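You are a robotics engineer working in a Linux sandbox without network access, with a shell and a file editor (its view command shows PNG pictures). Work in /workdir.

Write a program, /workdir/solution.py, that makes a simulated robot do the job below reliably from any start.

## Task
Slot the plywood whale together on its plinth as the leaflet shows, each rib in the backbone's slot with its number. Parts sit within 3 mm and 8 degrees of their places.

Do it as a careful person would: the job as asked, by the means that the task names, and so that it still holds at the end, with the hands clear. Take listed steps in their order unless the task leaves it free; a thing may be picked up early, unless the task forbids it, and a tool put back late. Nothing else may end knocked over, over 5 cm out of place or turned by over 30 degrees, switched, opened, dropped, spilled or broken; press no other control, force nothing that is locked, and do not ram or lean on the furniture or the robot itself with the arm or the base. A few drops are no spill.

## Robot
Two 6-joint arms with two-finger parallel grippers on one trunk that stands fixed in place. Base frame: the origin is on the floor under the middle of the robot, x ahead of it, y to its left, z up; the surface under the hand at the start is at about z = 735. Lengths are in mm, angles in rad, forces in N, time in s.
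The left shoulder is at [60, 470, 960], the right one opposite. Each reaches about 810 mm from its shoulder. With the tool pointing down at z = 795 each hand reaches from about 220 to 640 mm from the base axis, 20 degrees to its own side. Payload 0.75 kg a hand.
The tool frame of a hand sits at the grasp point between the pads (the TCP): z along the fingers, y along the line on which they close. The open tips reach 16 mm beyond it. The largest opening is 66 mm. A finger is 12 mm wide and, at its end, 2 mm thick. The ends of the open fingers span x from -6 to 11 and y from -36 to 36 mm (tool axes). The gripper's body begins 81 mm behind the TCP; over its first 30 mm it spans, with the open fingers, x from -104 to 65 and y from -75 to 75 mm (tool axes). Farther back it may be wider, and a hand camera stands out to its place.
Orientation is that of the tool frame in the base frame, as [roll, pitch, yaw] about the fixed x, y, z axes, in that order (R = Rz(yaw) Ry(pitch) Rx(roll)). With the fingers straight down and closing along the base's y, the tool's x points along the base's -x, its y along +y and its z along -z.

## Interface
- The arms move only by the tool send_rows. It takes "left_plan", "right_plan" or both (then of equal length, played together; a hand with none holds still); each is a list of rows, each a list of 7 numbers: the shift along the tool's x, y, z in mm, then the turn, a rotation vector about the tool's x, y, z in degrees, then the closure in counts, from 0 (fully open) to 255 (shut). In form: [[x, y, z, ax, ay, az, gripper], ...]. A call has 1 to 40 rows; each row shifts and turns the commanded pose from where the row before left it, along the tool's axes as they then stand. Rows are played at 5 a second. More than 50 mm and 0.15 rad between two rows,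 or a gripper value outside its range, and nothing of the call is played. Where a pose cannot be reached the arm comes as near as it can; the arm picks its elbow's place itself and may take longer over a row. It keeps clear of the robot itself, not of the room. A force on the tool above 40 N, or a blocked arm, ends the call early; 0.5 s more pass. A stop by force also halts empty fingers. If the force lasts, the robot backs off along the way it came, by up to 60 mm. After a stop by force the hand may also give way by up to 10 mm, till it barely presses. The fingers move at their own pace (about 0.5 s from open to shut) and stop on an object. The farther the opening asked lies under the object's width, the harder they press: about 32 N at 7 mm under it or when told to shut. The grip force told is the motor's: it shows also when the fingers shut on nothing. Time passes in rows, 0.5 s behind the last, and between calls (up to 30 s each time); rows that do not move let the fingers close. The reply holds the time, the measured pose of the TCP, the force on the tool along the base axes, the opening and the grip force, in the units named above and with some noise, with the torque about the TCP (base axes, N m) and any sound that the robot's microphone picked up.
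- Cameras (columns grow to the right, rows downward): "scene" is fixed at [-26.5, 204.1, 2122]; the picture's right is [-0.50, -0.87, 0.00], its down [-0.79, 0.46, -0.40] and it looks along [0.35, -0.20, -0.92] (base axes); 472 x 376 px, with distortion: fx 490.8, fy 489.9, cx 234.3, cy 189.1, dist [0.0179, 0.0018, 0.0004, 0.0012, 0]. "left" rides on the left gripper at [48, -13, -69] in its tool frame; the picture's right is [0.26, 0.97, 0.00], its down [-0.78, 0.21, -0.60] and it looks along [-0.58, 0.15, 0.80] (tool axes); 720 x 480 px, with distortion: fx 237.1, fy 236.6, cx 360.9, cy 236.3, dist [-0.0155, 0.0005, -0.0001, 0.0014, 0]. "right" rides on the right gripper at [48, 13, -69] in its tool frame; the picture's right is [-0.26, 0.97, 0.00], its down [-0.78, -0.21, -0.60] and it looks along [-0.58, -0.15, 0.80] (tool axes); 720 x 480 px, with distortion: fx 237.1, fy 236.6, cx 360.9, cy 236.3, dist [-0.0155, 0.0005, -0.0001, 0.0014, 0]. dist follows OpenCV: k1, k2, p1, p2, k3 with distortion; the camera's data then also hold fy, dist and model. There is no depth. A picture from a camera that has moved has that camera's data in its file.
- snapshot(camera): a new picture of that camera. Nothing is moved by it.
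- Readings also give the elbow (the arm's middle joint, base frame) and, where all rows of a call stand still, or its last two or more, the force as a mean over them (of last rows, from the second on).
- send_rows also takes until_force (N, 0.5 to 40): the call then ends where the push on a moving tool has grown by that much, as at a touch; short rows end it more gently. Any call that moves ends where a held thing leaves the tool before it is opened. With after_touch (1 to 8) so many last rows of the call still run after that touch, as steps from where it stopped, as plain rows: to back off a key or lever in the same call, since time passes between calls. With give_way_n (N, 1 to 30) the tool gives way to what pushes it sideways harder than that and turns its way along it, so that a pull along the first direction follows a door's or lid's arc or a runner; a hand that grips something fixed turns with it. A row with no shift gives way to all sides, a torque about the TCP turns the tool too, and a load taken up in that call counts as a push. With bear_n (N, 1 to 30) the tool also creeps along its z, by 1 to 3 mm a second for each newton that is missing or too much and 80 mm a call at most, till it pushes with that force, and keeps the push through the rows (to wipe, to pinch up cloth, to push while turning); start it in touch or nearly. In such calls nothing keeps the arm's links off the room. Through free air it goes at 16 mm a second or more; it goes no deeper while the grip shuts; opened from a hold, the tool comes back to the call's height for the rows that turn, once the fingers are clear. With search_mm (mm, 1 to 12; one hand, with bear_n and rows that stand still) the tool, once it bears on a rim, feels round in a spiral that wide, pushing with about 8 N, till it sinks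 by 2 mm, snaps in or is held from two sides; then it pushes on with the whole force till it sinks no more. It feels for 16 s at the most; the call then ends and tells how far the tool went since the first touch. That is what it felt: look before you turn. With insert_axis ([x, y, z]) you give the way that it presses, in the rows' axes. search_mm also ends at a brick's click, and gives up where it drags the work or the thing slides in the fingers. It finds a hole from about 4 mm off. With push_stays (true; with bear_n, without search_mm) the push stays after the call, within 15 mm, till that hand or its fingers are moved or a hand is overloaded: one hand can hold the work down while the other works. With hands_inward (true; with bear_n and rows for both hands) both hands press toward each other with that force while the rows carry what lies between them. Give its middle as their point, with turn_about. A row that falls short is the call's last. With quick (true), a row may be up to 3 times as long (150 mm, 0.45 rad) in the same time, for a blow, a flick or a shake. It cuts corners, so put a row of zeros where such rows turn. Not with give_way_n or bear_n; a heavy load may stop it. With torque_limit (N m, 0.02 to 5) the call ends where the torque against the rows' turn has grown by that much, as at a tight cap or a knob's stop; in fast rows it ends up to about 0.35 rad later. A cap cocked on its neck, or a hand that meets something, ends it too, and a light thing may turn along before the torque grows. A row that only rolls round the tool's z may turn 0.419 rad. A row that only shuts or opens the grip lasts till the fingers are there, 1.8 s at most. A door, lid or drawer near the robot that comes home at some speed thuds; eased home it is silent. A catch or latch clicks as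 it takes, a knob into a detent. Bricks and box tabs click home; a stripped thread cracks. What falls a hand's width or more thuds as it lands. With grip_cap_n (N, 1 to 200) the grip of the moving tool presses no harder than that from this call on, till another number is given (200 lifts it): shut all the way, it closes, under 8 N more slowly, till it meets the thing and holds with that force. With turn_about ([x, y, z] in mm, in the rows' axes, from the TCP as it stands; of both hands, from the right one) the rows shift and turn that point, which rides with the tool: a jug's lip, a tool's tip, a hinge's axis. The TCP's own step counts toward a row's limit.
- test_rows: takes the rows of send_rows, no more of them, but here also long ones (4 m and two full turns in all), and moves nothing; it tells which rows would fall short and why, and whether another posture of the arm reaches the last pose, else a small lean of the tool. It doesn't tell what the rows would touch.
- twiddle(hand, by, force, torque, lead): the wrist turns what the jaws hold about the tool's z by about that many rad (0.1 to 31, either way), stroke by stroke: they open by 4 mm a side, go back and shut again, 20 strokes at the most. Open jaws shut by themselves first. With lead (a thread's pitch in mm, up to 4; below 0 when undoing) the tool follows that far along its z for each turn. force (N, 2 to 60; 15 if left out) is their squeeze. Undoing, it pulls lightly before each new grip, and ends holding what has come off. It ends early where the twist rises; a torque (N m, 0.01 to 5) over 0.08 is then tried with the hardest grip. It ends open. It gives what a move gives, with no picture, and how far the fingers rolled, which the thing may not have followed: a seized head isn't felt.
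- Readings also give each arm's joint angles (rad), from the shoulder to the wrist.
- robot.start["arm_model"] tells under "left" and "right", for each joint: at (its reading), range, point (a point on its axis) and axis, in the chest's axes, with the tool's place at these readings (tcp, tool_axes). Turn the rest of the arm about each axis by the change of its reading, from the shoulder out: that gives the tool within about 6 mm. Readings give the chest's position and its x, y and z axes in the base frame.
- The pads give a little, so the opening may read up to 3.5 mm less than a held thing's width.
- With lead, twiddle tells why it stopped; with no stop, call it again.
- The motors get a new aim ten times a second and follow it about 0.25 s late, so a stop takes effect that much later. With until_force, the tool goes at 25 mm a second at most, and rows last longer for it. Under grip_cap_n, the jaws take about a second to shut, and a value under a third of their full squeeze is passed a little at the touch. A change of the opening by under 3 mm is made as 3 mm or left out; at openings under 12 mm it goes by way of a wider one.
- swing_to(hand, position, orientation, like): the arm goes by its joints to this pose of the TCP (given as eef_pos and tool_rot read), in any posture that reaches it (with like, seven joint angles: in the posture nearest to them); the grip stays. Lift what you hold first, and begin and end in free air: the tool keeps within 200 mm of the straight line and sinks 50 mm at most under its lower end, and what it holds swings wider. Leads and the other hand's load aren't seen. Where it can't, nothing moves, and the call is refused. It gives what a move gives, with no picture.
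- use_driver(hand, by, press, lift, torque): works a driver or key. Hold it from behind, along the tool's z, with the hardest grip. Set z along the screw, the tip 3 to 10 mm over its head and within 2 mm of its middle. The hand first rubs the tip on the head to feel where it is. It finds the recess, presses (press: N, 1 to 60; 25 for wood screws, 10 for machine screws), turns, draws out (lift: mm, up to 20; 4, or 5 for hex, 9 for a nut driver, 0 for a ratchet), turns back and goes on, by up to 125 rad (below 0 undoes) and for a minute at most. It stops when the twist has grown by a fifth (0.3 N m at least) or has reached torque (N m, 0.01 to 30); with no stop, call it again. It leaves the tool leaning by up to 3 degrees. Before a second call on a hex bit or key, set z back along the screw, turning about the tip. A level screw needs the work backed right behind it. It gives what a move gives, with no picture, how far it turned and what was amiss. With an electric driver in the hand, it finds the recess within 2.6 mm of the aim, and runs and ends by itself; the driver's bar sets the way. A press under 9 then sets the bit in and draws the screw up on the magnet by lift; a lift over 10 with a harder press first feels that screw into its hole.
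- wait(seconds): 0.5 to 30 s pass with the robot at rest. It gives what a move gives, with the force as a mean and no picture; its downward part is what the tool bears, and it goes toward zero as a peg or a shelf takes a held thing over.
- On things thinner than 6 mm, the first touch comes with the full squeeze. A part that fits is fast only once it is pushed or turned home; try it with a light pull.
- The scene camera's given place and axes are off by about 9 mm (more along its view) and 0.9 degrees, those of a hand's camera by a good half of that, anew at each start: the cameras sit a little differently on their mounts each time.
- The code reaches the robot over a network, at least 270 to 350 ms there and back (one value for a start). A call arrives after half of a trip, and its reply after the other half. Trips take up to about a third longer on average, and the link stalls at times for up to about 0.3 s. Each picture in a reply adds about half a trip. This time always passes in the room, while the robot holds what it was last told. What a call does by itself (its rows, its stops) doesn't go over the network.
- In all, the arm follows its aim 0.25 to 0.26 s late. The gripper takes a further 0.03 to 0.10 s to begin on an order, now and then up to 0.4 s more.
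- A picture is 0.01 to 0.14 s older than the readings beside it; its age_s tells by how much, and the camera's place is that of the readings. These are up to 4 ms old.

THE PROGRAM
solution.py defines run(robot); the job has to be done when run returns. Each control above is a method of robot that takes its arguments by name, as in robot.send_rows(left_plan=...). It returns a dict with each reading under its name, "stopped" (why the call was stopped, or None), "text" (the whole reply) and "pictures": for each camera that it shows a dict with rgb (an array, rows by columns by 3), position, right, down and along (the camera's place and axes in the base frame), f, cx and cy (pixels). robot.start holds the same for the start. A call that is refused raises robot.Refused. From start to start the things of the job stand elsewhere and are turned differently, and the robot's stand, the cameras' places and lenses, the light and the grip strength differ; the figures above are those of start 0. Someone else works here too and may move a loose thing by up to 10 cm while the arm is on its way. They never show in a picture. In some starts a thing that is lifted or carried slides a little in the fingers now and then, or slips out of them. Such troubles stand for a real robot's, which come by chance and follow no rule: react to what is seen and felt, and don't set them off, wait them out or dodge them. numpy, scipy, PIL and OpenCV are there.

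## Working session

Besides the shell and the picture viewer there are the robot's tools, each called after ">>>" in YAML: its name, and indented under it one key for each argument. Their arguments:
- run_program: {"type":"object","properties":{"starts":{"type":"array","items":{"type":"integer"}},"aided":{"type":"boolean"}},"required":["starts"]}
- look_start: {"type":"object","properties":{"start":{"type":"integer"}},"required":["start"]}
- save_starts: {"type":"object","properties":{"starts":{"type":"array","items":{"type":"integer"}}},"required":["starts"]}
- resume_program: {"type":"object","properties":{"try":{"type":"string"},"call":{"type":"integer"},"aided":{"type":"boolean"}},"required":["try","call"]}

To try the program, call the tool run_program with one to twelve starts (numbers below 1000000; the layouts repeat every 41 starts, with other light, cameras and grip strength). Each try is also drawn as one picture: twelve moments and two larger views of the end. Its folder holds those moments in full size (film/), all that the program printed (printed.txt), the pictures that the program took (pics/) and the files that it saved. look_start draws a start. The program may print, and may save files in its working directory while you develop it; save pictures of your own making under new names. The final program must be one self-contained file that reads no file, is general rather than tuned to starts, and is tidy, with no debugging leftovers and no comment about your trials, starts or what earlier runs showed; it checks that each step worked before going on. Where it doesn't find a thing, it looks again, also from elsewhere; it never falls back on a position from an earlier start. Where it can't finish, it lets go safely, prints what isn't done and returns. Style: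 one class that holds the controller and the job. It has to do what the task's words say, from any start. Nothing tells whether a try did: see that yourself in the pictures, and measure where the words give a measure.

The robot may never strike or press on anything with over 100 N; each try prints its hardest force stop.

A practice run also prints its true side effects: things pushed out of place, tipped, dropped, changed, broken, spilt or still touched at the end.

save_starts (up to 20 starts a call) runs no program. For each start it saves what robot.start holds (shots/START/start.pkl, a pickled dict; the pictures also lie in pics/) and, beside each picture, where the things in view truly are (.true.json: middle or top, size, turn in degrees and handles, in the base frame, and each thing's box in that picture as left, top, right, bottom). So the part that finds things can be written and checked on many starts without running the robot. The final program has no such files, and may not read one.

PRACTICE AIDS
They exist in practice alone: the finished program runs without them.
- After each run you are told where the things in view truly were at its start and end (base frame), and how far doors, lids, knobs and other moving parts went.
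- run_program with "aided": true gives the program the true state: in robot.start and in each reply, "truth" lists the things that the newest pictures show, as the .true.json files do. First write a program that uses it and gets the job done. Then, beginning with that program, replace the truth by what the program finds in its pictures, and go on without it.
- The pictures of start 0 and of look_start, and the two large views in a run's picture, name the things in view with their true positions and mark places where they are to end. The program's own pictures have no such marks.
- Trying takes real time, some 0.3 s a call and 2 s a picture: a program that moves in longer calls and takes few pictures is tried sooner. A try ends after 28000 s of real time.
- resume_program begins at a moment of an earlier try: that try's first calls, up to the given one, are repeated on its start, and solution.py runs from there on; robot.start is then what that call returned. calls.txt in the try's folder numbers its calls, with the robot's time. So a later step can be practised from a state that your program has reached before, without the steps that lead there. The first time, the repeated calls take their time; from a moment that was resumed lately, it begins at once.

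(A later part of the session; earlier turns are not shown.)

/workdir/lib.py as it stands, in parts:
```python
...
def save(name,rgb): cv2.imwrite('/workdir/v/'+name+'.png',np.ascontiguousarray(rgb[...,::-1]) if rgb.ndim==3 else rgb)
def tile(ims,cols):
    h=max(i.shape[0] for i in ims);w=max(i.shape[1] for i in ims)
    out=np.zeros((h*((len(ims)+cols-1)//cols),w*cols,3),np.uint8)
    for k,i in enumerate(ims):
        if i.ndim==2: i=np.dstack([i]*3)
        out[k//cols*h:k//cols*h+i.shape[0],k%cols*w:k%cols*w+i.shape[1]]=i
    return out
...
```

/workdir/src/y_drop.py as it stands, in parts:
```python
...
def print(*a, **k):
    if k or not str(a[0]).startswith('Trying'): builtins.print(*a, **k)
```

>>> run_program:
  starts: [319,323,325,327,295,296,297,300,301,303,309,312]

```text
start 319: the program ran to its end; ended at 3172 s after 1743 calls; force stops 0; side effects: none; picture: runs/051_start319/film.png
truly, at the start (base frame, mm): slotted plinth middle [485.0, -49.0, 745.0], turned -84.0 degrees; plywood leg middle [698.0, 335.0, 782.0], turned -77.0 degrees; plywood leg middle [716.0, -421.0, 782.0], turned -96.0 degrees; blue wave middle [436.0, 272.0, 757.0], turned -77.0 degrees; teal wave middle [501.0, -399.0, 757.0], turned -96.0 degrees; black name plate middle [448.0, -393.0, 756.0], turned -96.0 degrees; beige rib middle [499.0, 240.0, 772.0], turned -77.0 degrees; blue rib middle [552.0, 252.0, 776.0], turned -77.0 degrees; white flipper rib middle [593.0, 309.0, 779.0], turned -77.0 degrees; beige rib middle [657.0, 277.0, 780.0], turned -77.0 degrees; blue rib middle [635.0, 367.0, 779.0], turned -77.0 degrees; white rib middle [530.0, 342.0, 778.0], turned -77.0 degrees; beige rib middle [658.0, -461.0, 775.0], turned -96.0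 degrees; blue rib middle [667.0, -369.0, 772.0], turned -96.0 degrees; white rib middle [614.0, -364.0, 769.0], turned -96.0 degrees; beige rib middle [550.0, -450.0, 766.0], turned -96.0 degrees
truly, at the end (base frame, mm): slotted plinth middle [456.0, -60.0, 745.0], turned -86.0 degrees; plywood leg middle [450.0, 28.0, 786.0], turned -176.0 degrees; plywood leg middle [458.0, -92.0, 786.0], turned 4.0 degrees; blue wave middle [498.0, 21.0, 761.0], turned 94.0 degrees; teal wave middle [507.0, -135.0, 761.0], turned -86.0 degrees; black name plate middle [410.0, -123.0, 760.0], turned -86.0 degrees; beige rib middle [447.0, 88.0, 826.0], turned 4.0 degrees; blue rib middle [448.0, 63.0, 827.0], turned 3.0 degrees; white flipper rib middle [450.0, 39.0, 827.0], turned 3.0 degrees; beige rib middle [452.0, 15.0, 827.0], turned 4.0 degrees; blue rib middle [453.0, -8.0, 827.0], turned 4.0 degrees; white rib middle [455.0, -32.0, 827.0], turned 3.0 degrees; beige rib middle [456.0, -57.0, 827.0], turned 4.0 degrees; blue rib middle [458.0, -80.0, 826.0], turned 4.0 degrees; white rib middle [459.0, -104.0, 826.0], turned 4.0 degrees; beige rib middle [461.0, -128.0, 827.0], turned -176.0 degrees
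The whale is built.

start 323: the program ran to its end; ended at 3199 s after 1743 calls; force stops 0; side effects: none; picture: runs/051_start323/film.png
truly, at the start (base frame, mm): slotted plinth middle [427.0, 163.0, 745.0], turned -98.0 degrees; plywood leg middle [610.0, 476.0, 782.0], turned -96.0 degrees; plywood leg middle [636.0, -205.0, 782.0], turned -83.0 degrees; blue wave middle [341.0, 503.0, 757.0], turned -96.0 degrees; teal wave middle [421.0, -230.0, 757.0], turned -83.0 degrees; black name plate middle [367.0, -236.0, 756.0], turned -83.0 degrees; beige rib middle [391.0, 452.0, 772.0], turned -96.0 degrees; blue rib middle [444.0, 446.0, 776.0], turned -96.0 degrees; white flipper rib middle [502.0, 487.0, 779.0], turned -96.0 degrees; beige rib middle [552.0, 436.0, 780.0], turned -96.0 degrees; blue rib middle [561.0, 527.0, 779.0], turned -96.0 degrees; white rib middle [453.0, 538.0, 778.0], turned -96.0 degrees; beige rib middle [587.0, -257.0, 775.0], turned -83.0 degrees; blue rib middle [577.0, -165.0, 772.0], turned -83.0 degrees; white rib middle [523.0, -172.0, 769.0], turned -83.0 degrees; beige rib middle [480.0, -269.0, 766.0], turned -83.0 degrees
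truly, at the end (base frame, mm): slotted plinth middle [427.0, 163.0, 745.0], turned -98.0 degrees; plywood leg middle [423.0, 131.0, 786.0], turned -8.0 degrees; blue wave middle [484.0, 234.0, 761.0], turned -98.0 degrees; teal wave middle [463.0, 80.0, 761.0], turned -97.0 degrees; black name plate middle [370.0, 110.0, 760.0], turned -98.0 degrees; beige rib middle [448.0, 310.0, 826.0], turned 172.0 degrees; blue rib middle [444.0, 286.0, 827.0], turned -8.0 degrees; white flipper rib middle [441.0, 262.0, 827.0], turned 173.0 degrees; beige rib middle [437.0, 238.0, 827.0], turned 172.0 degrees; blue rib middle [434.0, 215.0, 827.0], turned -8.0 degrees; white rib middle [431.0, 191.0, 827.0], turned 172.0 degrees; beige rib middle [427.0, 167.0, 827.0], turned -8.0 degrees; blue rib middle [424.0, 143.0, 826.0], turned -8.0 degrees; white rib middle [421.0, 120.0, 826.0], turned -9.0 degrees; beige rib middle [417.0, 96.0, 827.0], turned 172.0 degrees; blue rib middle [414.0, 72.0, 828.0], turned -8.0 degrees
The whale is built.

start 325: the program ran to its end; ended at 3049 s after 1639 calls; force stops 0; side effects: none; picture: runs/051_start325/film.png
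truly, at the start (base frame, mm): slotted plinth middle [367.0, -31.0, 745.0], turned -93.0 degrees; plywood leg middle [594.0, 410.0, 782.0], turned -79.0 degrees; plywood leg middle [571.0, -420.0, 782.0], turned -106.0 degrees; blue wave middle [329.0, 357.0, 757.0], turned -79.0 degrees; teal wave middle [363.0, -362.0, 757.0], turned -106.0 degrees; black name plate middle [311.0, -347.0, 756.0], turned -106.0 degrees; beige rib middle [391.0, 323.0, 772.0], turned -79.0 degrees; blue rib middle [444.0, 333.0, 776.0], turned -79.0 degrees; white flipper rib middle [488.0, 389.0, 779.0], turned -79.0 degrees; beige rib middle [550.0, 354.0, 780.0], turned -79.0 degrees; blue rib middle [532.0, 445.0, 779.0], turned -79.0 degrees; white rib middle [426.0, 423.0, 778.0], turned -79.0 degrees; beige rib middle [507.0, -450.0, 775.0], turned -106.0 degrees; blue rib middle [532.0, -361.0, 772.0], turned -106.0 degrees; white rib middle [480.0, -347.0, 769.0], turned -106.0 degrees; beige rib middle [403.0, -421.0, 766.0], turned -106.0 degrees
truly, at the end (base frame, mm): slotted plinth middle [368.0, -31.0, 745.0], turned -93.0 degrees; plywood leg middle [371.0, 57.0, 786.0], turned -3.0 degrees; plywood leg middle [366.0, -63.0, 786.0], turned -3.0 degrees; blue wave middle [418.0, 45.0, 761.0], turned 87.0 degrees; teal wave middle [411.0, -111.0, 761.0], turned 87.0 degrees; black name plate middle [315.0, -89.0, 760.0], turned -93.0 degrees; beige rib middle [374.0, 117.0, 826.0], turned -2.0 degrees; blue rib middle [373.0, 93.0, 827.0], turned 177.0 degrees; white flipper rib middle [372.0, 69.0, 827.0], turned -3.0 degrees; beige rib middle [371.0, 45.0, 827.0], turned -2.0 degrees; blue rib middle [370.0, 21.0, 827.0], turned -2.0 degrees; white rib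 middle [369.0, -3.0, 827.0], turned 178.0 degrees; beige rib middle [368.0, -26.0, 827.0], turned -3.0 degrees; blue rib middle [367.0, -50.0, 826.0], turned 178.0 degrees; white rib middle [366.0, -74.0, 826.0], turned 178.0 degrees; beige rib middle [365.0, -98.0, 827.0], turned 178.0 degrees
Trying again: the fingers do not get to the fluke
The whale is built.

start 327: the program ran to its end; ended at 3141 s after 1601 calls; force stops 0; side effects: none; picture: runs/051_start327/film.png
truly, at the start (base frame, mm): slotted plinth middle [376.0, 40.0, 745.0], turned -92.0 degrees; plywood leg middle [613.0, 462.0, 782.0], turned -73.0 degrees; plywood leg middle [629.0, -324.0, 782.0], turned -86.0 degrees; blue wave middle [354.0, 383.0, 757.0], turned -73.0 degrees; teal wave middle [413.0, -338.0, 757.0], turned -86.0 degrees; black name plate middle [359.0, -341.0, 756.0], turned -86.0 degrees; beige rib middle [419.0, 354.0, 772.0], turned -73.0 degrees; blue rib middle [471.0, 370.0, 776.0], turned -73.0 degrees; white flipper rib middle [509.0, 430.0, 779.0], turned -73.0 degrees; beige rib middle [574.0, 402.0, 780.0], turned -73.0 degrees; blue rib middle [547.0, 490.0, 779.0], turned -73.0 degrees; white rib middle [444.0, 458.0, 778.0], turned -73.0 degrees; beige rib middle [578.0, -373.0, 775.0], turned -86.0 degrees; blue rib middle [572.0, -281.0, 772.0], turned -86.0 degrees; white rib middle [518.0, -285.0, 769.0], turned -86.0 degrees; beige rib middle [470.0, -380.0, 766.0], turned -86.0 degrees
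truly, at the end (base frame, mm): slotted plinth middle [376.0, 40.0, 745.0], turned -92.0 degrees; plywood leg middle [380.0, 128.0, 786.0], turned -2.0 degrees; plywood leg middle [375.0, 8.0, 786.0], turned 178.0 degrees; blue wave middle [427.0, 116.0, 761.0], turned 88.0 degrees; teal wave middle [420.0, -40.0, 761.0], turned 88.0 degrees; black name plate middle [324.0, -18.0, 760.0], turned -92.0 degrees; beige rib middle [383.0, 188.0, 826.0], turned -2.0 degrees; blue rib middle [382.0, 164.0, 827.0], turned -2.0 degrees; white flipper rib middle [381.0, 140.0, 827.0], turned -2.0 degrees; beige rib middle [380.0, 116.0, 827.0], turned -2.0 degrees; blue rib middle [379.0, 92.0, 827.0], turned 178.0 degrees; white rib middle [378.0, 68.0, 827.0], turned 178.0 degrees; beige rib middle [377.0, 44.0, 827.0], turned 177.0 degrees; blue rib middle [376.0, 20.0, 826.0], turned 178.0 degrees; white rib middle [375.0, -4.0, 826.0], turned -2.0 degrees; beige rib middle [374.0, -28.0, 827.0], turned 177.0 degrees
The whale is built.

start 295: the program ran to its end; ended at 3384 s after 1807 calls; force stops 0; side effects: none; picture: runs/051_start295/film.png
truly, at the start (base frame, mm): slotted plinth middle [378.0, 19.0, 745.0], turned -84.0 degrees; plywood leg middle [543.0, 434.0, 782.0], turned -89.0 degrees; plywood leg middle [553.0, -313.0, 782.0], turned -84.0 degrees; blue wave middle [273.0, 429.0, 757.0], turned -89.0 degrees; teal wave middle [338.0, -335.0, 757.0], turned -84.0 degrees; black name plate middle [284.0, -340.0, 756.0], turned -84.0 degrees; beige rib middle [328.0, 384.0, 772.0], turned -89.0 degrees; blue rib middle [382.0, 385.0, 776.0], turned -89.0 degrees; white flipper rib middle [435.0, 432.0, 779.0], turned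 -89.0 degrees; beige rib middle [490.0, 387.0, 780.0], turned -89.0 degrees; blue rib middle [488.0, 479.0, 779.0], turned -89.0 degrees; white rib middle [380.0, 477.0, 778.0], turned -89.0 degrees; beige rib middle [504.0, -364.0, 775.0], turned -84.0 degrees; blue rib middle [494.0, -273.0, 772.0], turned -84.0 degrees; white rib middle [440.0, -278.0, 769.0], turned -84.0 degrees; beige rib middle [396.0, -375.0, 766.0], turned -84.0 degrees
truly, at the end (base frame, mm): slotted plinth middle [378.0, 19.0, 745.0], turned -84.0 degrees; plywood leg middle [369.0, 107.0, 786.0], turned 6.0 degrees; plywood leg middle [381.0, -13.0, 786.0], turned -174.0 degrees; blue wave middle [417.0, 101.0, 761.0], turned 96.0 degrees; teal wave middle [433.0, -54.0, 761.0], turned -84.0 degrees; black name plate middle [335.0, -46.0, 760.0], turned -84.0 degrees; beige rib middle [364.0, 167.0, 826.0], turned -174.0 degrees; blue rib middle [366.0, 143.0, 827.0], turned 6.0 degrees; white flipper rib middle [368.0, 119.0, 827.0], turned 6.0 degrees; beige rib middle [371.0, 95.0, 827.0], turned 6.0 degrees; blue rib middle [373.0, 71.0, 827.0], turned 6.0 degrees; white rib middle [375.0, 47.0, 827.0], turned 6.0 degrees; beige rib middle [378.0, 23.0, 827.0], turned -174.0 degrees; blue rib middle [380.0, 0.0, 826.0], turned -174.0 degrees; white rib middle [382.0, -24.0, 826.0], turned -175.0 degrees; beige rib middle [384.0, -48.0, 827.0], turned -175.0 degrees
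Trying again: the right arm stopped short: stopped in row 3 (right hand): the held thing left the tool; the commanded pose is now the measured one
The whale is built.

start 296: the program ran to its end; ended at 3203 s after 1673 calls; force stops 0; side effects: none; picture: runs/051_start296/film.png
truly, at the start (base frame, mm): slotted plinth middle [495.0, 65.0, 745.0], turned -85.0 degrees; plywood leg middle [667.0, 509.0, 782.0], turned -73.0 degrees; plywood leg middle [611.0, -321.0, 782.0], turned -96.0 degrees; blue wave middle [409.0, 431.0, 757.0], turned -73.0 degrees; teal wave middle [396.0, -298.0, 757.0], turned -96.0 degrees; black name plate middle [342.0, -292.0, 756.0], turned -96.0 degrees; beige rib middle [474.0, 403.0, 772.0], turned -73.0 degrees; blue rib middle [525.0, 418.0, 776.0], turned -73.0 degrees; white flipper rib middle [564.0, 478.0, 779.0], turned -73.0 degrees; beige rib middle [629.0, 450.0, 780.0], turned -73.0 degrees; blue rib middle [602.0, 538.0, 779.0], turned -73.0 degrees; white rib middle [499.0, 506.0, 778.0], turned -73.0 degrees; beige rib middle [552.0, -361.0, 775.0], turned -96.0 degrees; blue rib middle [562.0, -269.0, 772.0], turned -96.0 degrees; white rib middle [508.0, -263.0, 769.0], turned -96.0 degrees; beige rib middle [445.0, -349.0, 766.0], turned -96.0 degrees
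truly, at the end (base frame, mm): slotted plinth middle [466.0, 68.0, 745.0], turned -87.0 degrees; plywood leg middle [461.0, 156.0, 786.0], turned -177.0 degrees; plywood leg middle [468.0, 36.0, 786.0], turned -177.0 degrees; blue wave middle [508.0, 148.0, 761.0], turned 93.0 degrees; teal wave middle [517.0, -7.0, 761.0], turned -87.0 degrees; black name plate middle [420.0, 5.0, 760.0], turned -86.0 degrees; beige rib middle [457.0, 215.0, 826.0], turned 3.0 degrees; blue rib middle [459.0, 191.0, 827.0], turned -177.0 degrees; white flipper rib middle [460.0, 167.0, 827.0], turned 4.0 degrees; beige rib middle [462.0, 143.0, 827.0], turned 3.0 degrees; blue rib middle [463.0, 119.0, 827.0], turned -177.0 degrees; white rib middle [464.0, 96.0, 827.0], turned -177.0 degrees; beige rib middle [466.0, 71.0, 827.0], turned -177.0 degrees; blue rib middle [467.0, 47.0, 826.0], turned -177.0 degrees; white rib middle [468.0, 24.0, 826.0], turned -177.0 degrees; beige rib middle [469.0, 0.0, 827.0], turned -177.0 degrees
The whale is built.

start 297: the program ran to its end; ended at 3133 s after 1655 calls; force stops 0; side effects: none; picture: runs/051_start297/film.png
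truly, at the start (base frame, mm): slotted plinth middle [475.0, -34.0, 745.0], turned -83.0 degrees; plywood leg middle [643.0, 441.0, 782.0], turned -78.0 degrees; plywood leg middle [674.0, -347.0, 782.0], turned -93.0 degrees; blue wave middle [379.0, 383.0, 757.0], turned -78.0 degrees; teal wave middle [458.0, -336.0, 757.0], turned -93.0 degrees; black name plate middle [404.0, -334.0, 756.0], turned -93.0 degrees; beige rib middle [442.0, 350.0, 772.0], turned -78.0 degrees; blue rib middle [495.0, 361.0, 776.0], turned -78.0 degrees; white flipper rib middle [537.0, 418.0, 779.0], turned -78.0 degrees; beige rib middle [600.0, 385.0, 780.0], turned -78.0 degrees; blue rib middle [580.0, 474.0, 779.0], turned -78.0 degrees; white rib middle [475.0, 451.0, 778.0], turned -78.0 degrees; beige rib middle [618.0, -390.0, 775.0], turned -93.0 degrees; blue rib middle [622.0, -298.0, 772.0], turned -93.0 degrees; white rib middle [569.0, -296.0, 769.0], turned -93.0 degrees; beige rib middle [510.0, -385.0, 766.0], turned -93.0 degrees
truly, at the end (base frame, mm): slotted plinth middle [475.0, -34.0, 745.0], turned -83.0 degrees; plywood leg middle [465.0, 54.0, 786.0], turned 7.0 degrees; plywood leg middle [480.0, -65.0, 786.0], turned 7.0 degrees; blue wave middle [512.0, 49.0, 761.0], turned 97.0 degrees; teal wave middle [532.0, -106.0, 761.0], turned 97.0 degrees; black name plate middle [433.0, -100.0, 760.0], turned -83.0 degrees; beige rib middle [457.0, 114.0, 826.0], turned -172.0 degrees; blue rib middle [460.0, 89.0, 827.0], turned -172.0 degrees; white flipper rib middle [463.0, 66.0, 827.0], turned 7.0 degrees; beige rib middle [466.0, 42.0, 827.0], turned 8.0 degrees; blue rib middle [469.0, 18.0, 827.0], turned 7.0 degrees; white rib middle [472.0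, -6.0, 827.0], turned 7.0 degrees; beige rib middle [476.0, -30.0, 827.0], turned -173.0 degrees; blue rib middle [479.0, -53.0, 826.0], turned -173.0 degrees; white rib middle [482.0, -77.0, 826.0], turned 7.0 degrees; beige rib middle [485.0, -101.0, 827.0], turned -172.0 degrees
The whale is built.

start 300: the program ran to its end; ended at 3199 s after 1642 calls; force stops 0; side effects: none; picture: runs/051_start300/film.png
truly, at the start (base frame, mm): slotted plinth middle [433.0, -107.0, 745.0], turned -94.0 degrees; plywood leg middle [674.0, 271.0, 782.0], turned -90.0 degrees; plywood leg middle [571.0, -402.0, 782.0], turned -89.0 degrees; blue wave middle [404.0, 271.0, 757.0], turned -90.0 degrees; teal wave middle [355.0, -405.0, 757.0], turned -89.0 degrees; black name plate middle [301.0, -406.0, 756.0], turned -89.0 degrees; beige rib middle [458.0, 225.0, 772.0], turned -90.0 degrees; blue rib middle [512.0, 225.0, 776.0], turned -90.0 degrees; white flipper rib middle [566.0, 271.0, 779.0], turned -90.0 degrees; beige rib middle [620.0, 225.0, 780.0], turned -90.0 degrees; blue rib middle [620.0, 317.0, 779.0], turned -90.0 degrees; white rib middle [512.0, 317.0, 778.0], turned -90.0 degrees; beige rib middle [518.0, -449.0, 775.0], turned -89.0 degrees; blue rib middle [516.0, -357.0, 772.0], turned -89.0 degrees; white rib middle [462.0, -357.0, 769.0], turned -89.0 degrees; beige rib middle [410.0, -450.0, 766.0], turned -89.0 degrees
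truly, at the end (base frame, mm): slotted plinth middle [433.0, -107.0, 745.0], turned -94.0 degrees; plywood leg middle [440.0, -19.0, 786.0], turned 176.0 degrees; plywood leg middle [432.0, -139.0, 786.0], turned 176.0 degrees; blue wave middle [486.0, -33.0, 761.0], turned 86.0 degrees; teal wave middle [475.0, -188.0, 761.0], turned -94.0 degrees; black name plate middle [379.0, -164.0, 760.0], turned -94.0 degrees; beige rib middle [443.0, 41.0, 826.0], turned -3.0 degrees; blue rib middle [442.0, 17.0, 827.0], turned -3.0 degrees; white flipper rib middle [440.0, -7.0, 827.0], turned -4.0 degrees; beige rib middle [439.0, -32.0, 827.0], turned -4.0 degrees; blue rib middle [437.0, -55.0, 827.0], turned -5.0 degrees; white rib middle [436.0, -79.0, 827.0], turned -5.0 degrees; beige rib middle [434.0, -103.0, 827.0], turned 176.0 degrees; blue rib middle [433.0, -127.0, 826.0], turned -4.0 degrees; white rib middle [431.0, -151.0, 826.0], turned 177.0 degrees; beige rib middle [430.0, -175.0, 827.0], turned 176.0 degrees
The whale is built.

start 301: the program ran to its end; ended at 3118 s after 1671 calls; force stops 0; side effects: none; picture: runs/051_start301/film.png
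truly, at the start (base frame, mm): slotted plinth middle [411.0, 38.0, 745.0], turned -93.0 degrees; plywood leg middle [619.0, 426.0, 782.0], turned -88.0 degrees; plywood leg middle [560.0, -412.0, 782.0], turned -117.0 degrees; blue wave middle [349.0, 417.0, 757.0], turned -88.0 degrees; teal wave middle [367.0, -316.0, 757.0], turned -117.0 degrees; black name plate middle [319.0, -292.0, 756.0], turned -117.0 degrees; beige rib middle [405.0, 373.0, 772.0], turned -88.0 degrees; blue rib middle [459.0, 375.0, 776.0], turned -88.0 degrees; white flipper rib middle [511.0, 423.0, 779.0], turned -88.0 degrees; beige rib middle [567.0, 378.0, 780.0], turned -88.0 degrees; blue rib middle [564.0, 470.0, 779.0], turned -88.0 degrees; white rib middle [456.0, 467.0, 778.0], turned -88.0 degrees; beige rib middle [491.0, -429.0, 775.0], turned -117.0 degrees; blue rib middle [533.0, -347.0, 772.0], turned -117.0 degrees; white rib middle [484.0, -323.0, 769.0], turned -117.0 degrees; beige rib middle [395.0, -381.0, 766.0], turned -117.0 degrees
truly, at the end (base frame, mm): slotted plinth middle [412.0, 38.0, 745.0], turned -93.0 degrees; blue wave middle [462.0, 114.0, 761.0], turned -93.0 degrees; teal wave middle [455.0, -42.0, 761.0], turned 87.0 degrees; black name plate middle [359.0, -20.0, 760.0], turned -92.0 degrees; beige rib middle [419.0, 186.0, 826.0], turned -3.0 degrees; blue rib middle [418.0, 162.0, 827.0], turned -3.0 degrees; white flipper rib middle [417.0, 138.0, 827.0], turned 177.0 degrees; beige rib middle [416.0, 114.0, 827.0], turned 177.0 degrees; blue rib middle [415.0, 91.0, 827.0], turned 177.0 degrees; white rib middle [413.0, 66.0, 827.0], turned 177.0 degrees; beige rib middle [412.0, 42.0, 827.0], turned 178.0 degrees; blue rib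 middle [411.0, 19.0, 826.0], turned 177.0 degrees; white rib middle [409.0, -6.0, 826.0], turned 177.0 degrees; beige rib middle [409.0, -29.0, 827.0], turned 177.0 degrees; blue rib middle [407.0, -53.0, 828.0], turned 177.0 degrees; white rib middle [406.0, -77.0, 830.0], turned -3.0 degrees
Trying again: the hind leg does not go into its seat
The whale is built.

start 303: the program ran to its end; ended at 3079 s after 1656 calls; force stops 0; side effects: none; picture: runs/051_start303/film.png
truly, at the start (base frame, mm): slotted plinth middle [465.0, 66.0, 745.0], turned -91.0 degrees; plywood leg middle [706.0, 456.0, 782.0], turned -77.0 degrees; plywood leg middle [598.0, -335.0, 782.0], turned -91.0 degrees; blue wave middle [443.0, 395.0, 757.0], turned -77.0 degrees; teal wave middle [382.0, -331.0, 757.0], turned -91.0 degrees; black name plate middle [328.0, -330.0, 756.0], turned -91.0 degrees; beige rib middle [506.0, 363.0, 772.0], turned -77.0 degrees; blue rib middle [558.0, 375.0, 776.0], turned -77.0 degrees; white flipper rib middle [601.0, 432.0, 779.0], turned -77.0 degrees; beige rib middle [664.0, 399.0, 780.0], turned -77.0 degrees; blue rib middle [643.0, 489.0, 779.0], turned -77.0 degrees; white rib middle [538.0, 465.0, 778.0], turned -77.0 degrees; beige rib middle [543.0, -380.0, 775.0], turned -91.0 degrees; blue rib middle [545.0, -288.0, 772.0], turned -91.0 degrees; white rib middle [491.0, -287.0, 769.0], turned -91.0 degrees; beige rib middle [435.0, -378.0, 766.0], turned -91.0 degrees
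truly, at the end (base frame, mm): slotted plinth middle [465.0, 66.0, 745.0], turned -91.0 degrees; plywood leg middle [467.0, 155.0, 786.0], turned 179.0 degrees; plywood leg middle [464.0, 35.0, 786.0], turned 179.0 degrees; blue wave middle [514.0, 143.0, 761.0], turned 89.0 degrees; teal wave middle [510.0, -13.0, 761.0], turned 89.0 degrees; black name plate middle [413.0, 7.0, 760.0], turned -91.0 degrees; beige rib middle [469.0, 215.0, 826.0], turned -1.0 degrees; blue rib middle [469.0, 191.0, 827.0], turned 179.0 degrees; white flipper rib middle [468.0, 167.0, 827.0], turned -1.0 degrees; beige rib middle [467.0, 143.0, 827.0], turned -1.0 degrees; blue rib middle [467.0, 119.0, 827.0], turned -1.0 degrees; white rib middle [466.0, 95.0, 827.0], turned -1.0 degrees; beige rib middle [466.0, 71.0, 827.0], turned -1.0 degrees; blue rib middle [465.0, 47.0, 826.0], turned 179.0 degrees; white rib middle [464.0, 23.0, 826.0], turned 179.0 degrees; beige rib middle [464.0, -1.0, 827.0], turned -1.0 degrees
The whale is built.

start 309: the program ran to its end; ended at 3037 s after 1627 calls; force stops 0; side effects: none; picture: runs/051_start309/film.png
truly, at the start (base frame, mm): slotted plinth middle [454.0, -33.0, 745.0], turned -90.0 degrees; plywood leg middle [656.0, 366.0, 782.0], turned -92.0 degrees; plywood leg middle [630.0, -380.0, 782.0], turned -98.0 degrees; blue wave middle [386.0, 376.0, 757.0], turned -92.0 degrees; teal wave middle [416.0, -351.0, 757.0], turned -98.0 degrees; black name plate middle [363.0, -344.0, 756.0], turned -98.0 degrees; beige rib middle [439.0, 328.0, 772.0], turned -92.0 degrees; blue rib middle [493.0, 326.0, 776.0], turned -92.0 degrees; white flipper rib middle [548.0, 370.0, 779.0], turned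 -92.0 degrees; beige rib middle [601.0, 322.0, 780.0], turned -92.0 degrees; blue rib middle [604.0, 414.0, 779.0], turned -92.0 degrees; white rib middle [496.0, 418.0, 778.0], turned -92.0 degrees; beige rib middle [570.0, -418.0, 775.0], turned -98.0 degrees; blue rib middle [583.0, -327.0, 772.0], turned -98.0 degrees; white rib middle [529.0, -320.0, 769.0], turned -98.0 degrees; beige rib middle [463.0, -404.0, 766.0], turned -98.0 degrees
truly, at the end (base frame, mm): slotted plinth middle [454.0, -33.0, 745.0], turned -90.0 degrees; plywood leg middle [454.0, -65.0, 786.0], turned -180.0 degrees; blue wave middle [501.0, 45.0, 761.0], turned 90.0 degrees; teal wave middle [501.0, -111.0, 761.0], turned -90.0 degrees; black name plate middle [404.0, -93.0, 760.0], turned -90.0 degrees; beige rib middle [453.0, 115.0, 826.0], turned 0.0 degrees; blue rib middle [454.0, 91.0, 827.0], turned -180.0 degrees; white flipper rib middle [454.0, 67.0, 827.0], turned 0.0 degrees; beige rib middle [454.0, 43.0, 827.0], turned 1.0 degrees; blue rib middle [454.0, 19.0, 827.0], turned 0.0 degrees; white rib middle [454.0, -5.0, 827.0], turned 0.0 degrees; beige rib middle [454.0, -29.0, 827.0], turned -180.0 degrees; blue rib middle [454.0, -53.0, 826.0], turned 180.0 degrees; white rib middle [454.0, -77.0, 826.0], turned 0.0 degrees; beige rib middle [455.0, -101.0, 827.0], turned -179.0 degrees; blue rib middle [455.0, -125.0, 828.0], turned -180.0 degrees
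The whale is built.

start 312: the program ran to its end; ended at 3017 s after 1635 calls; force stops 0; side effects: none; picture: runs/051_start312/film.png
truly, at the start (base frame, mm): slotted plinth middle [395.0, -64.0, 745.0], turned -84.0 degrees; plywood leg middle [572.0, 278.0, 782.0], turned -90.0 degrees; plywood leg middle [603.0, -483.0, 782.0], turned -106.0 degrees; blue wave middle [302.0, 276.0, 757.0], turned -90.0 degrees; teal wave middle [395.0, -425.0, 757.0], turned -106.0 degrees; black name plate middle [343.0, -411.0, 756.0], turned -106.0 degrees; beige rib middle [357.0, 230.0, 772.0], turned -90.0 degrees; blue rib middle [411.0, 231.0, 776.0], turned -90.0 degrees; white flipper rib middle [464.0, 277.0, 779.0], turned -90.0 degrees; beige rib middle [519.0, 231.0, 780.0], turned -90.0 degrees; blue rib middle [518.0, 323.0, 779.0], turned -90.0 degrees; white rib middle [410.0, 323.0, 778.0], turned -90.0 degrees; beige rib middle [539.0, -513.0, 775.0], turned -106.0 degrees; blue rib middle [563.0, -424.0, 772.0], turned -106.0 degrees; white rib middle [511.0, -410.0, 769.0], turned -106.0 degrees; beige rib middle [435.0, -484.0, 766.0], turned -106.0 degrees
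truly, at the end (base frame, mm): slotted plinth middle [395.0, -64.0, 745.0], turned -84.0 degrees; plywood leg middle [386.0, 24.0, 786.0], turned 6.0 degrees; plywood leg middle [399.0, -96.0, 786.0], turned 6.0 degrees; blue wave middle [434.0, 18.0, 761.0], turned 96.0 degrees; teal wave middle [450.0, -136.0, 761.0], turned 96.0 degrees; black name plate middle [351.0, -129.0, 760.0], turned -84.0 degrees; beige rib middle [380.0, 83.0, 826.0], turned 6.0 degrees; blue rib middle [382.0, 60.0, 827.0], turned -174.0 degrees; white flipper rib middle [385.0, 36.0, 827.0], turned 6.0 degrees; beige rib middle [388.0, 12.0, 827.0], turned 6.0 degrees; blue rib middle [390.0, -12.0, 827.0], turned 5.0 degrees; white rib middle [392.0, -36.0, 827.0], turned 6.0 degrees; beige rib middle [395.0, -60.0, 827.0], turned -174.0 degrees; blue rib middle [398.0, -83.0, 826.0], turned -174.0 degrees; white rib middle [400.0, -108.0, 826.0], turned -174.0 degrees; beige rib middle [403.0, -131.0, 827.0], turned -174.0 degrees
The whale is built.
```

```bash
cd /workdir && cmp solution.py old/final_051.py && echo same && export OMP_NUM_THREADS=1 && cat endv.py | head -40 && python endv.py 051 319 323 325 327 295 296 297 300 301 303 309 312 && ls -la v/w.png
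```

```text
same
"""python endv.py RUN START...: the program's own last inspection pictures (one from each hand)"""
import sys,glob; from dev import *
ims=[]
for s in sys.argv[2:]:
    for hand in ('left','right'):
        fs=sorted(glob.glob(f'runs/{sys.argv[1]}_start{s}/pics/*_{hand}.png'),key=lambda f:int(f.split('/')[-1].split('_')[0]))
        im=cv2.imread(fs[-2])[:,:,::-1]; im=(255*(im/255)**.7).astype('u1')[::-1,::-1]; im=np.ascontiguousarray(im[110:440,130:590]); cv2.putText(im,f'{s} {hand}',(6,22),0,.7,(0,255,0),2); ims.append(im)
save('w',tile(ims,4))
-rw-r--r-- 1 agent agent 5851810 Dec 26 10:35 v/w.png
```

View /workdir/v/w.png

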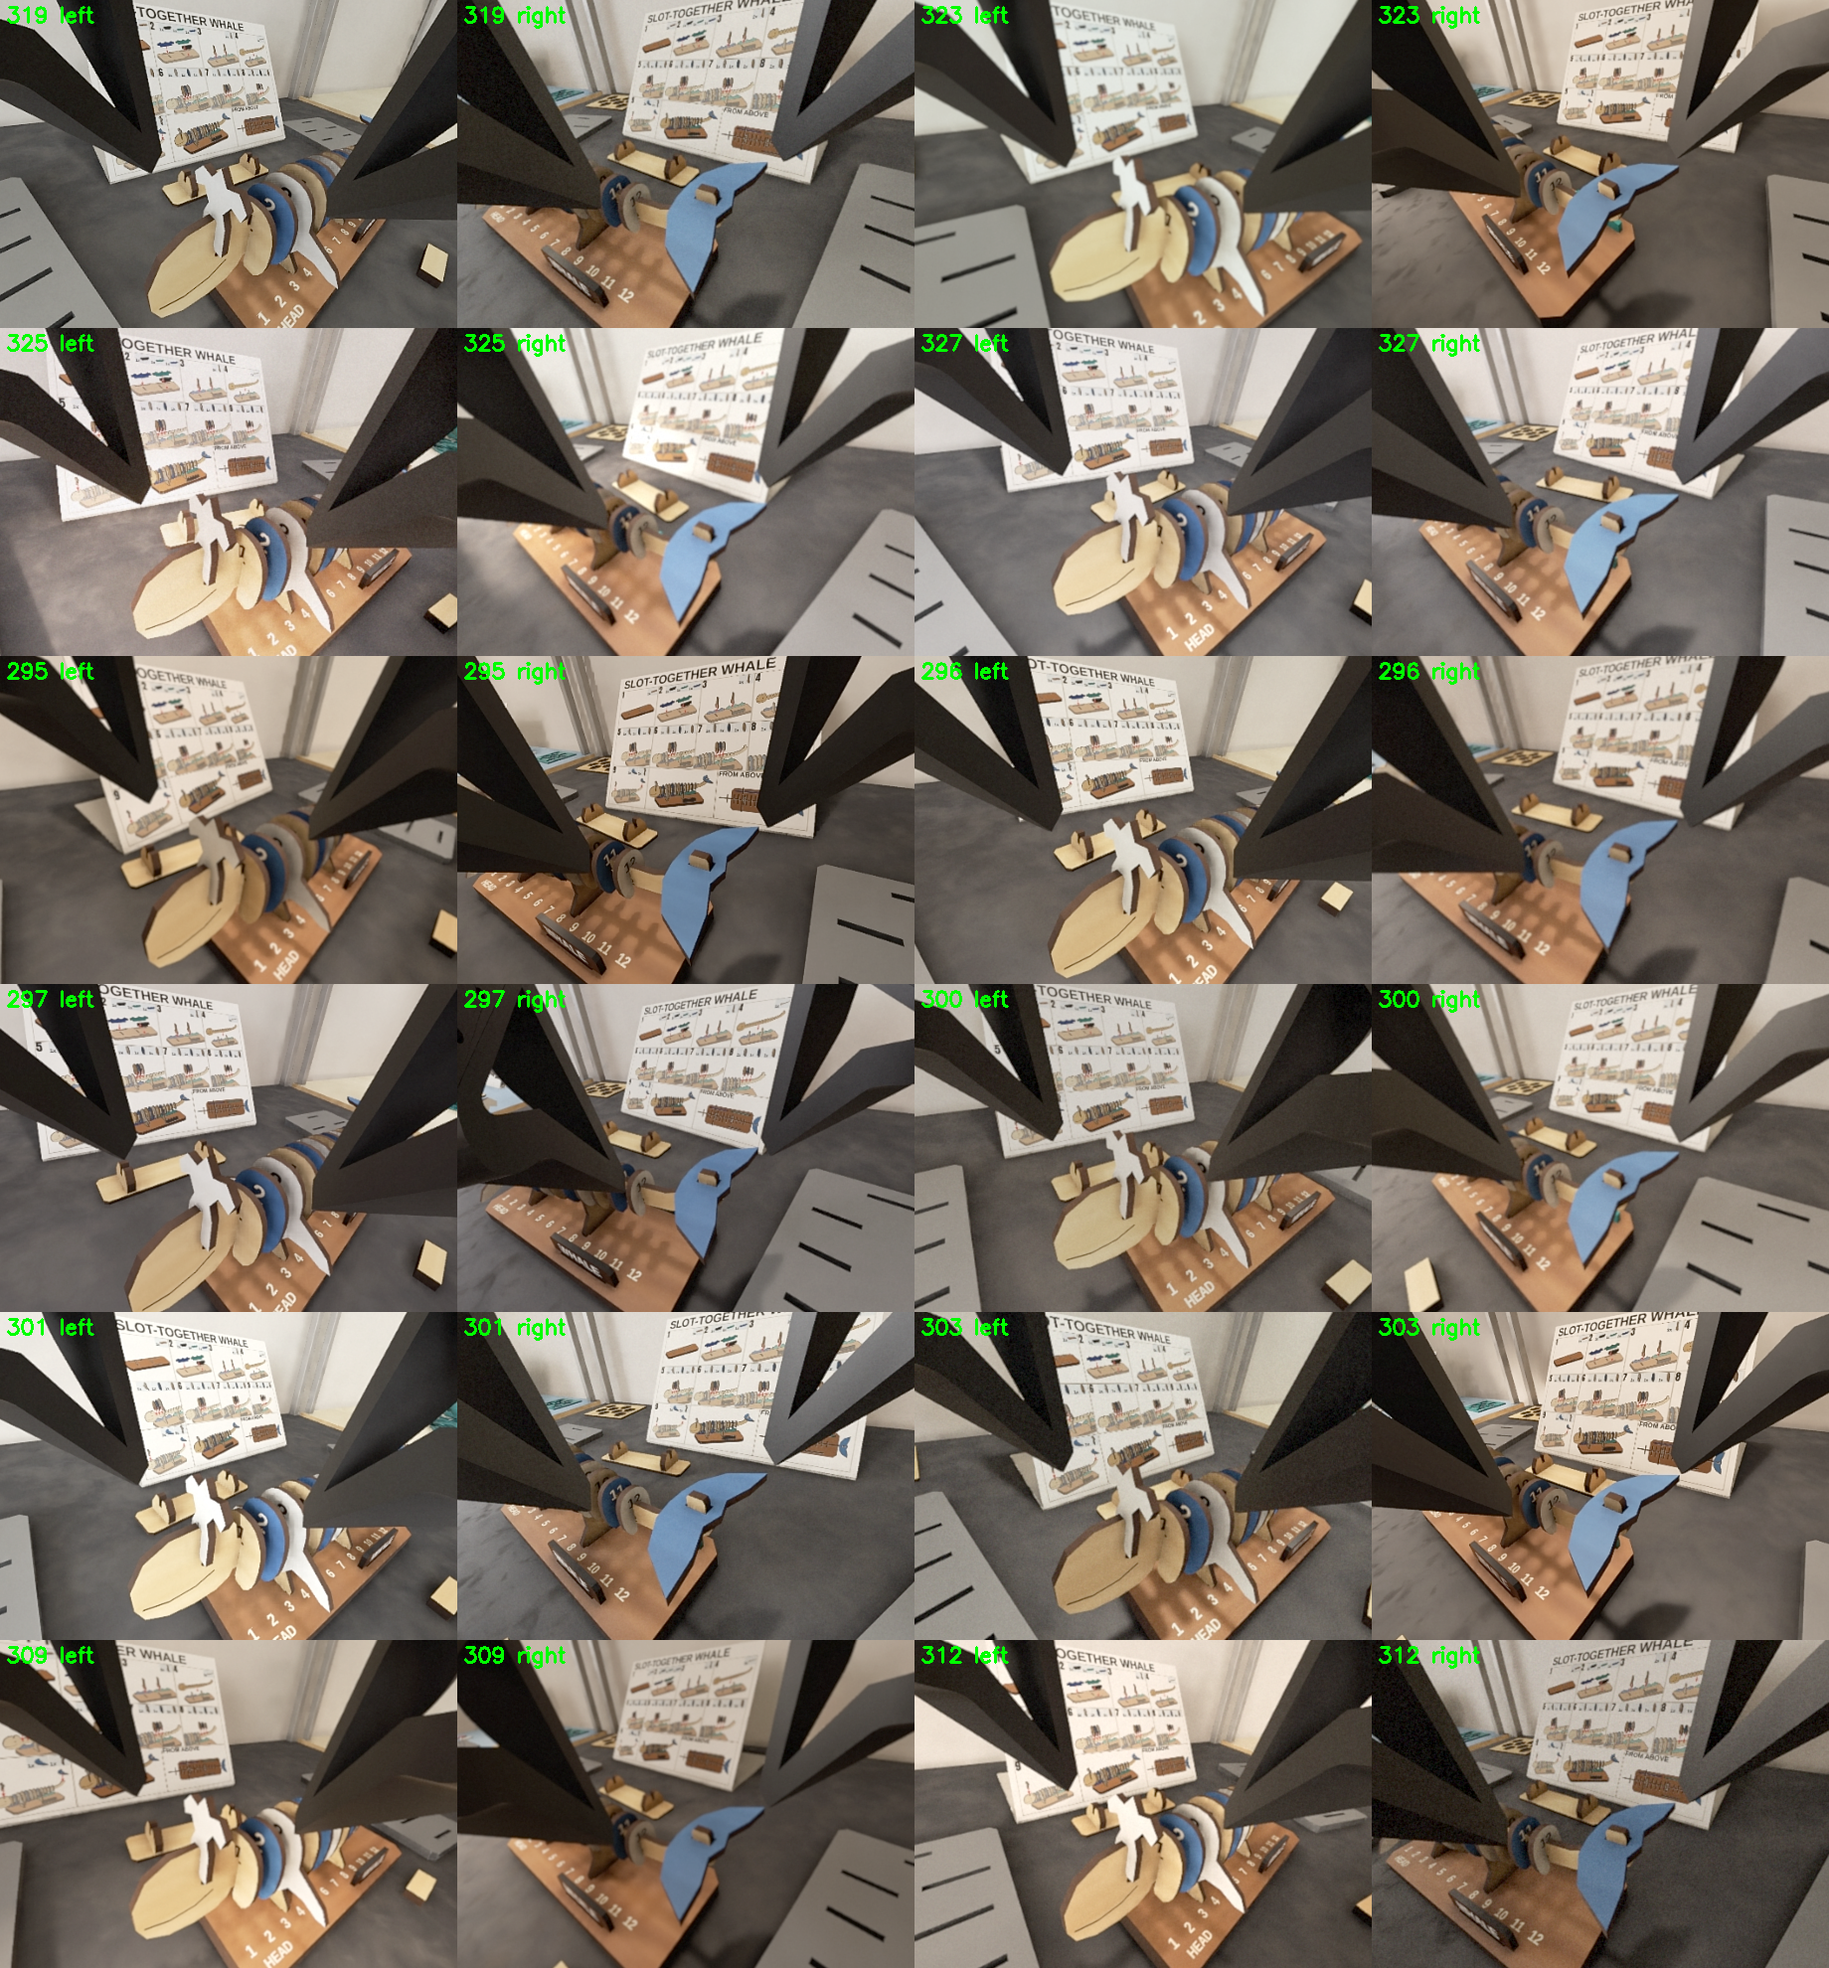

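```bash
cd /workdir && for s in 319 323 325 327 295 296 297 300 301 303 309 312; do echo "== $s"; cat runs/051_start$s/printed.txt; done; echo; ls runs/051_start295; grep -n -i -E "left the tool|thud|stopped|sound" runs/051_start295/calls.txt | head -20; echo; for s in 319 323 325 327 295 296 297 300 301 303 309 312; do echo -n "$s: "; grep -c -i -E "left the tool|thud" runs/051_start$s/calls.txt; done
```

```text
== 319
The whale is built.
== 323
The whale is built.
== 325
Trying again: the fingers do not get to the fluke
The whale is built.
== 327
The whale is built.
== 295
Trying again: the right arm stopped short: stopped in row 3 (right hand): the held thing left the tool; the commanded pose is now the measured one
The whale is built.
== 296
The whale is built.
== 297
The whale is built.
== 300
The whale is built.
== 301
Trying again: the hind leg does not go into its seat
The whale is built.
== 303
The whale is built.
== 309
The whale is built.
== 312
The whale is built.

calls.txt
film
film.png
pics
printed.txt
solution.py

319: 0
323: 0
325: 0
327: 0
295: 0
296: 0
297: 0
300: 0
301: 0
303: 0
309: 0
312: 0
```

```bash
cd /workdir && grep -n -E "^import|^from|^class |^def run" solution.py; grep -n -i -E "open\(|np\.load|np\.save|pickle|imwrite|imread|truth|debug|start [0-9]|trial|earlier run" solution.py | head -20; wc -l solution.py; head -30 solution.py
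```

```text
7:from collections import Counter
8:from functools import lru_cache
9:from heapq import heappop, heappush
10:from itertools import product
11:from types import SimpleNamespace as Record
13:import cv2
14:import numpy as np
15:from scipy.linalg import block_diag
16:from scipy.optimize import least_squares
17:from scipy.spatial import KDTree
18:from scipy.spatial.transform import Rotation
1086:class Trouble(Exception):
1094:class WhaleBuilder:
2193:def run(robot):
2198 solution.py
"""Slots the plywood whale together on its plinth, in the leaflet's order.

The kit and the hands are known as meshes. Their edges are laid on the hand cameras' pictures, which
corrects one estimate of where everything is, and the soft arms are steered by that estimate.
"""

from collections import Counter
from functools import lru_cache
from heapq import heappop, heappush
from itertools import product
from types import SimpleNamespace as Record

import cv2
import numpy as np
from scipy.linalg import block_diag
from scipy.optimize import least_squares
from scipy.spatial import KDTree
from scipy.spatial.transform import Rotation


def best_of(entries):
    """The entry whose first item is the greatest."""
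    return max(entries, key=lambda entry: entry[0])


# ---------------------------------------------------------------- poses (4 x 4 matrices, mm)

def rot(vector):
    """Rotation matrix of a rotation vector (rad)."""
    return cv2.Rodrigues(np.array(vector, float))[0]
```

```bash
cd /workdir && head -8 runs/051_start295/calls.txt | cut -c1-220; wc -l runs/051_start295/calls.txt; awk '{$1="";print}' runs/051_start295/calls.txt | sed -E 's/[-0-9.]+/N/g' | sort | uniq -c | sort -rn | head -20 | cut -c1-200; ls runs/051_start295/pics | wc -l; ls runs/051_start295/film; for s in 319 323 325 327 295 296 297 300 301 303 309 312; do echo -n "$s: "; tail -1 runs/051_start$s/calls.txt | cut -c1-100; done
```

```text
1 8.2 s send_rows
2 10.3 s send_rows
3 10.6 s snapshot
4 12.8 s send_rows
5 13.1 s snapshot
6 15.2 s send_rows
7 15.5 s snapshot
8 21.8 s send_rows
1807 runs/051_start295/calls.txt
   1448  N s send_rows
    359  N s snapshot
724
00_0s.png
01_75s.png
02_135s.png
03_308s.png
04_596s.png
05_914s.png
06_1131s.png
07_1556s.png
08_2156s.png
09_2793s.png
10_2970s.png
11_3384s.png
319: 1743 3172.0 s send_rows
323: 1743 3199.2 s send_rows
325: 1639 3048.6 s send_rows
327: 1601 3140.7 s send_rows
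295: 1807 3384.1 s send_rows
296: 1673 3202.6 s send_rows
297: 1655 3133.1 s send_rows
300: 1642 3198.5 s send_rows
301: 1671 3117.5 s send_rows
303: 1656 3078.7 s send_rows
309: 1627 3036.8 s send_rows
312: 1635 3017.3 s send_rows
```

View /workdir/runs/051_start295/film.png

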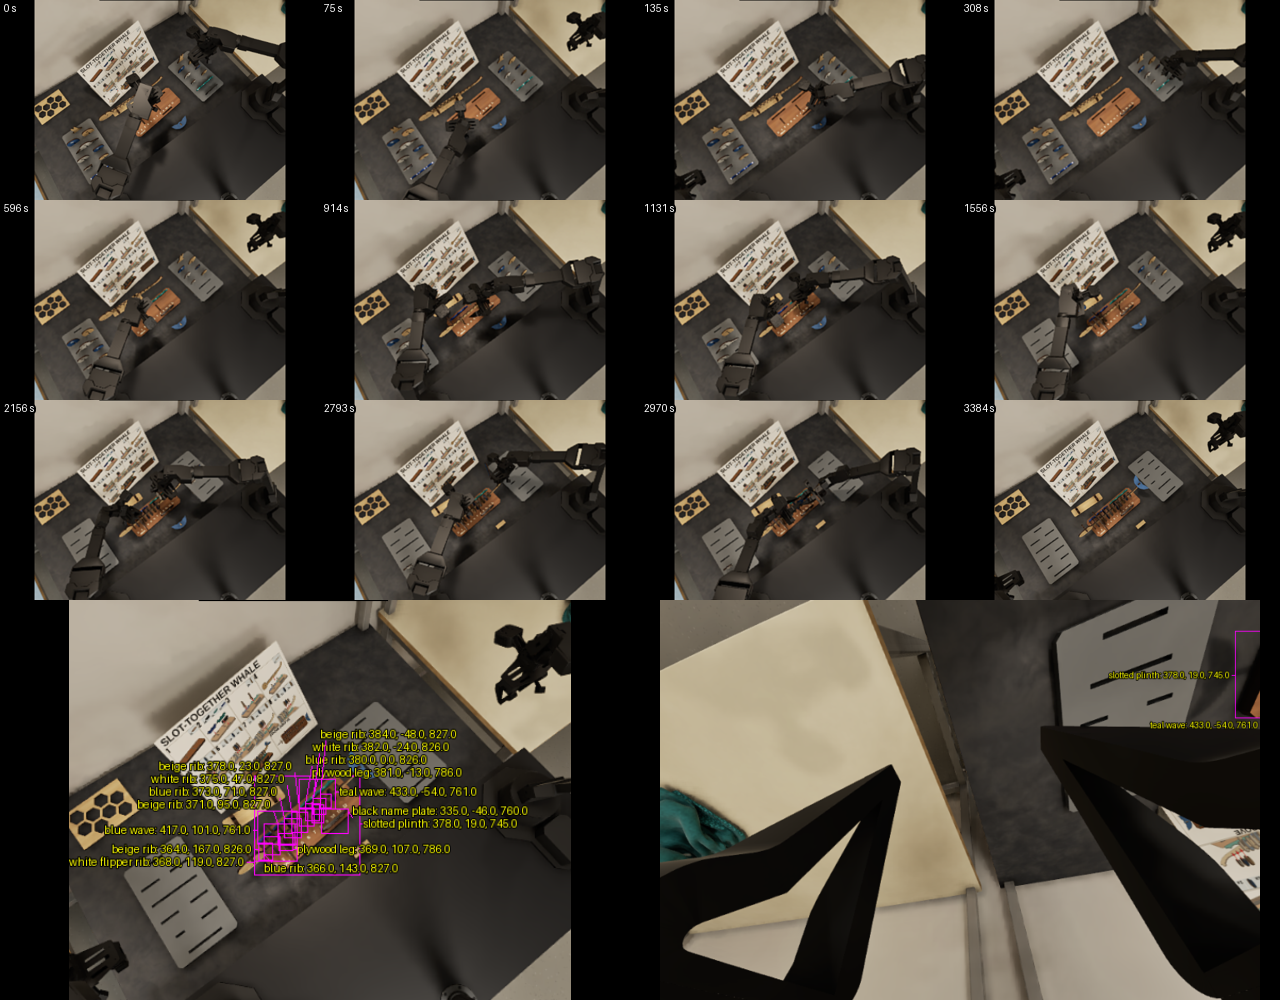

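```bash
cd /workdir && export OMP_NUM_THREADS=1 && cat > slip.py <<'E'
import glob,json,sys; from dev import *
d='runs/051_start295'
fs=sorted(glob.glob(d+'/pics/*.png'),key=lambda f:int(f.split('/')[-1].split('_')[0]))
snaps=[l.split() for l in open(d+'/calls.txt') if 'snapshot' in l]
print(len(fs),len(snaps))
fs=fs[len(fs)-len(snaps):]
a,b=float(sys.argv[1]),float(sys.argv[2])
sel=[(f,s) for f,s in zip(fs,snaps) if a<=float(s[1])<=b and f.endswith('right.png')]
print(len(sel))
ims=[]
for f,s in sel:
    im=cv2.imread(f)[:,:,::-1]; im=(255*(im/255)**.7).astype('u1')[::-1,::-1]; im=np.ascontiguousarray(cv2.resize(im,(360,240),interpolation=cv2.INTER_AREA)); cv2.putText(im,s[1],(6,22),0,.7,(0,255,0),2); ims.append(im)
save('w',tile(ims,5))
E
python slip.py 2400 3100
```

```text
362 359
53
```

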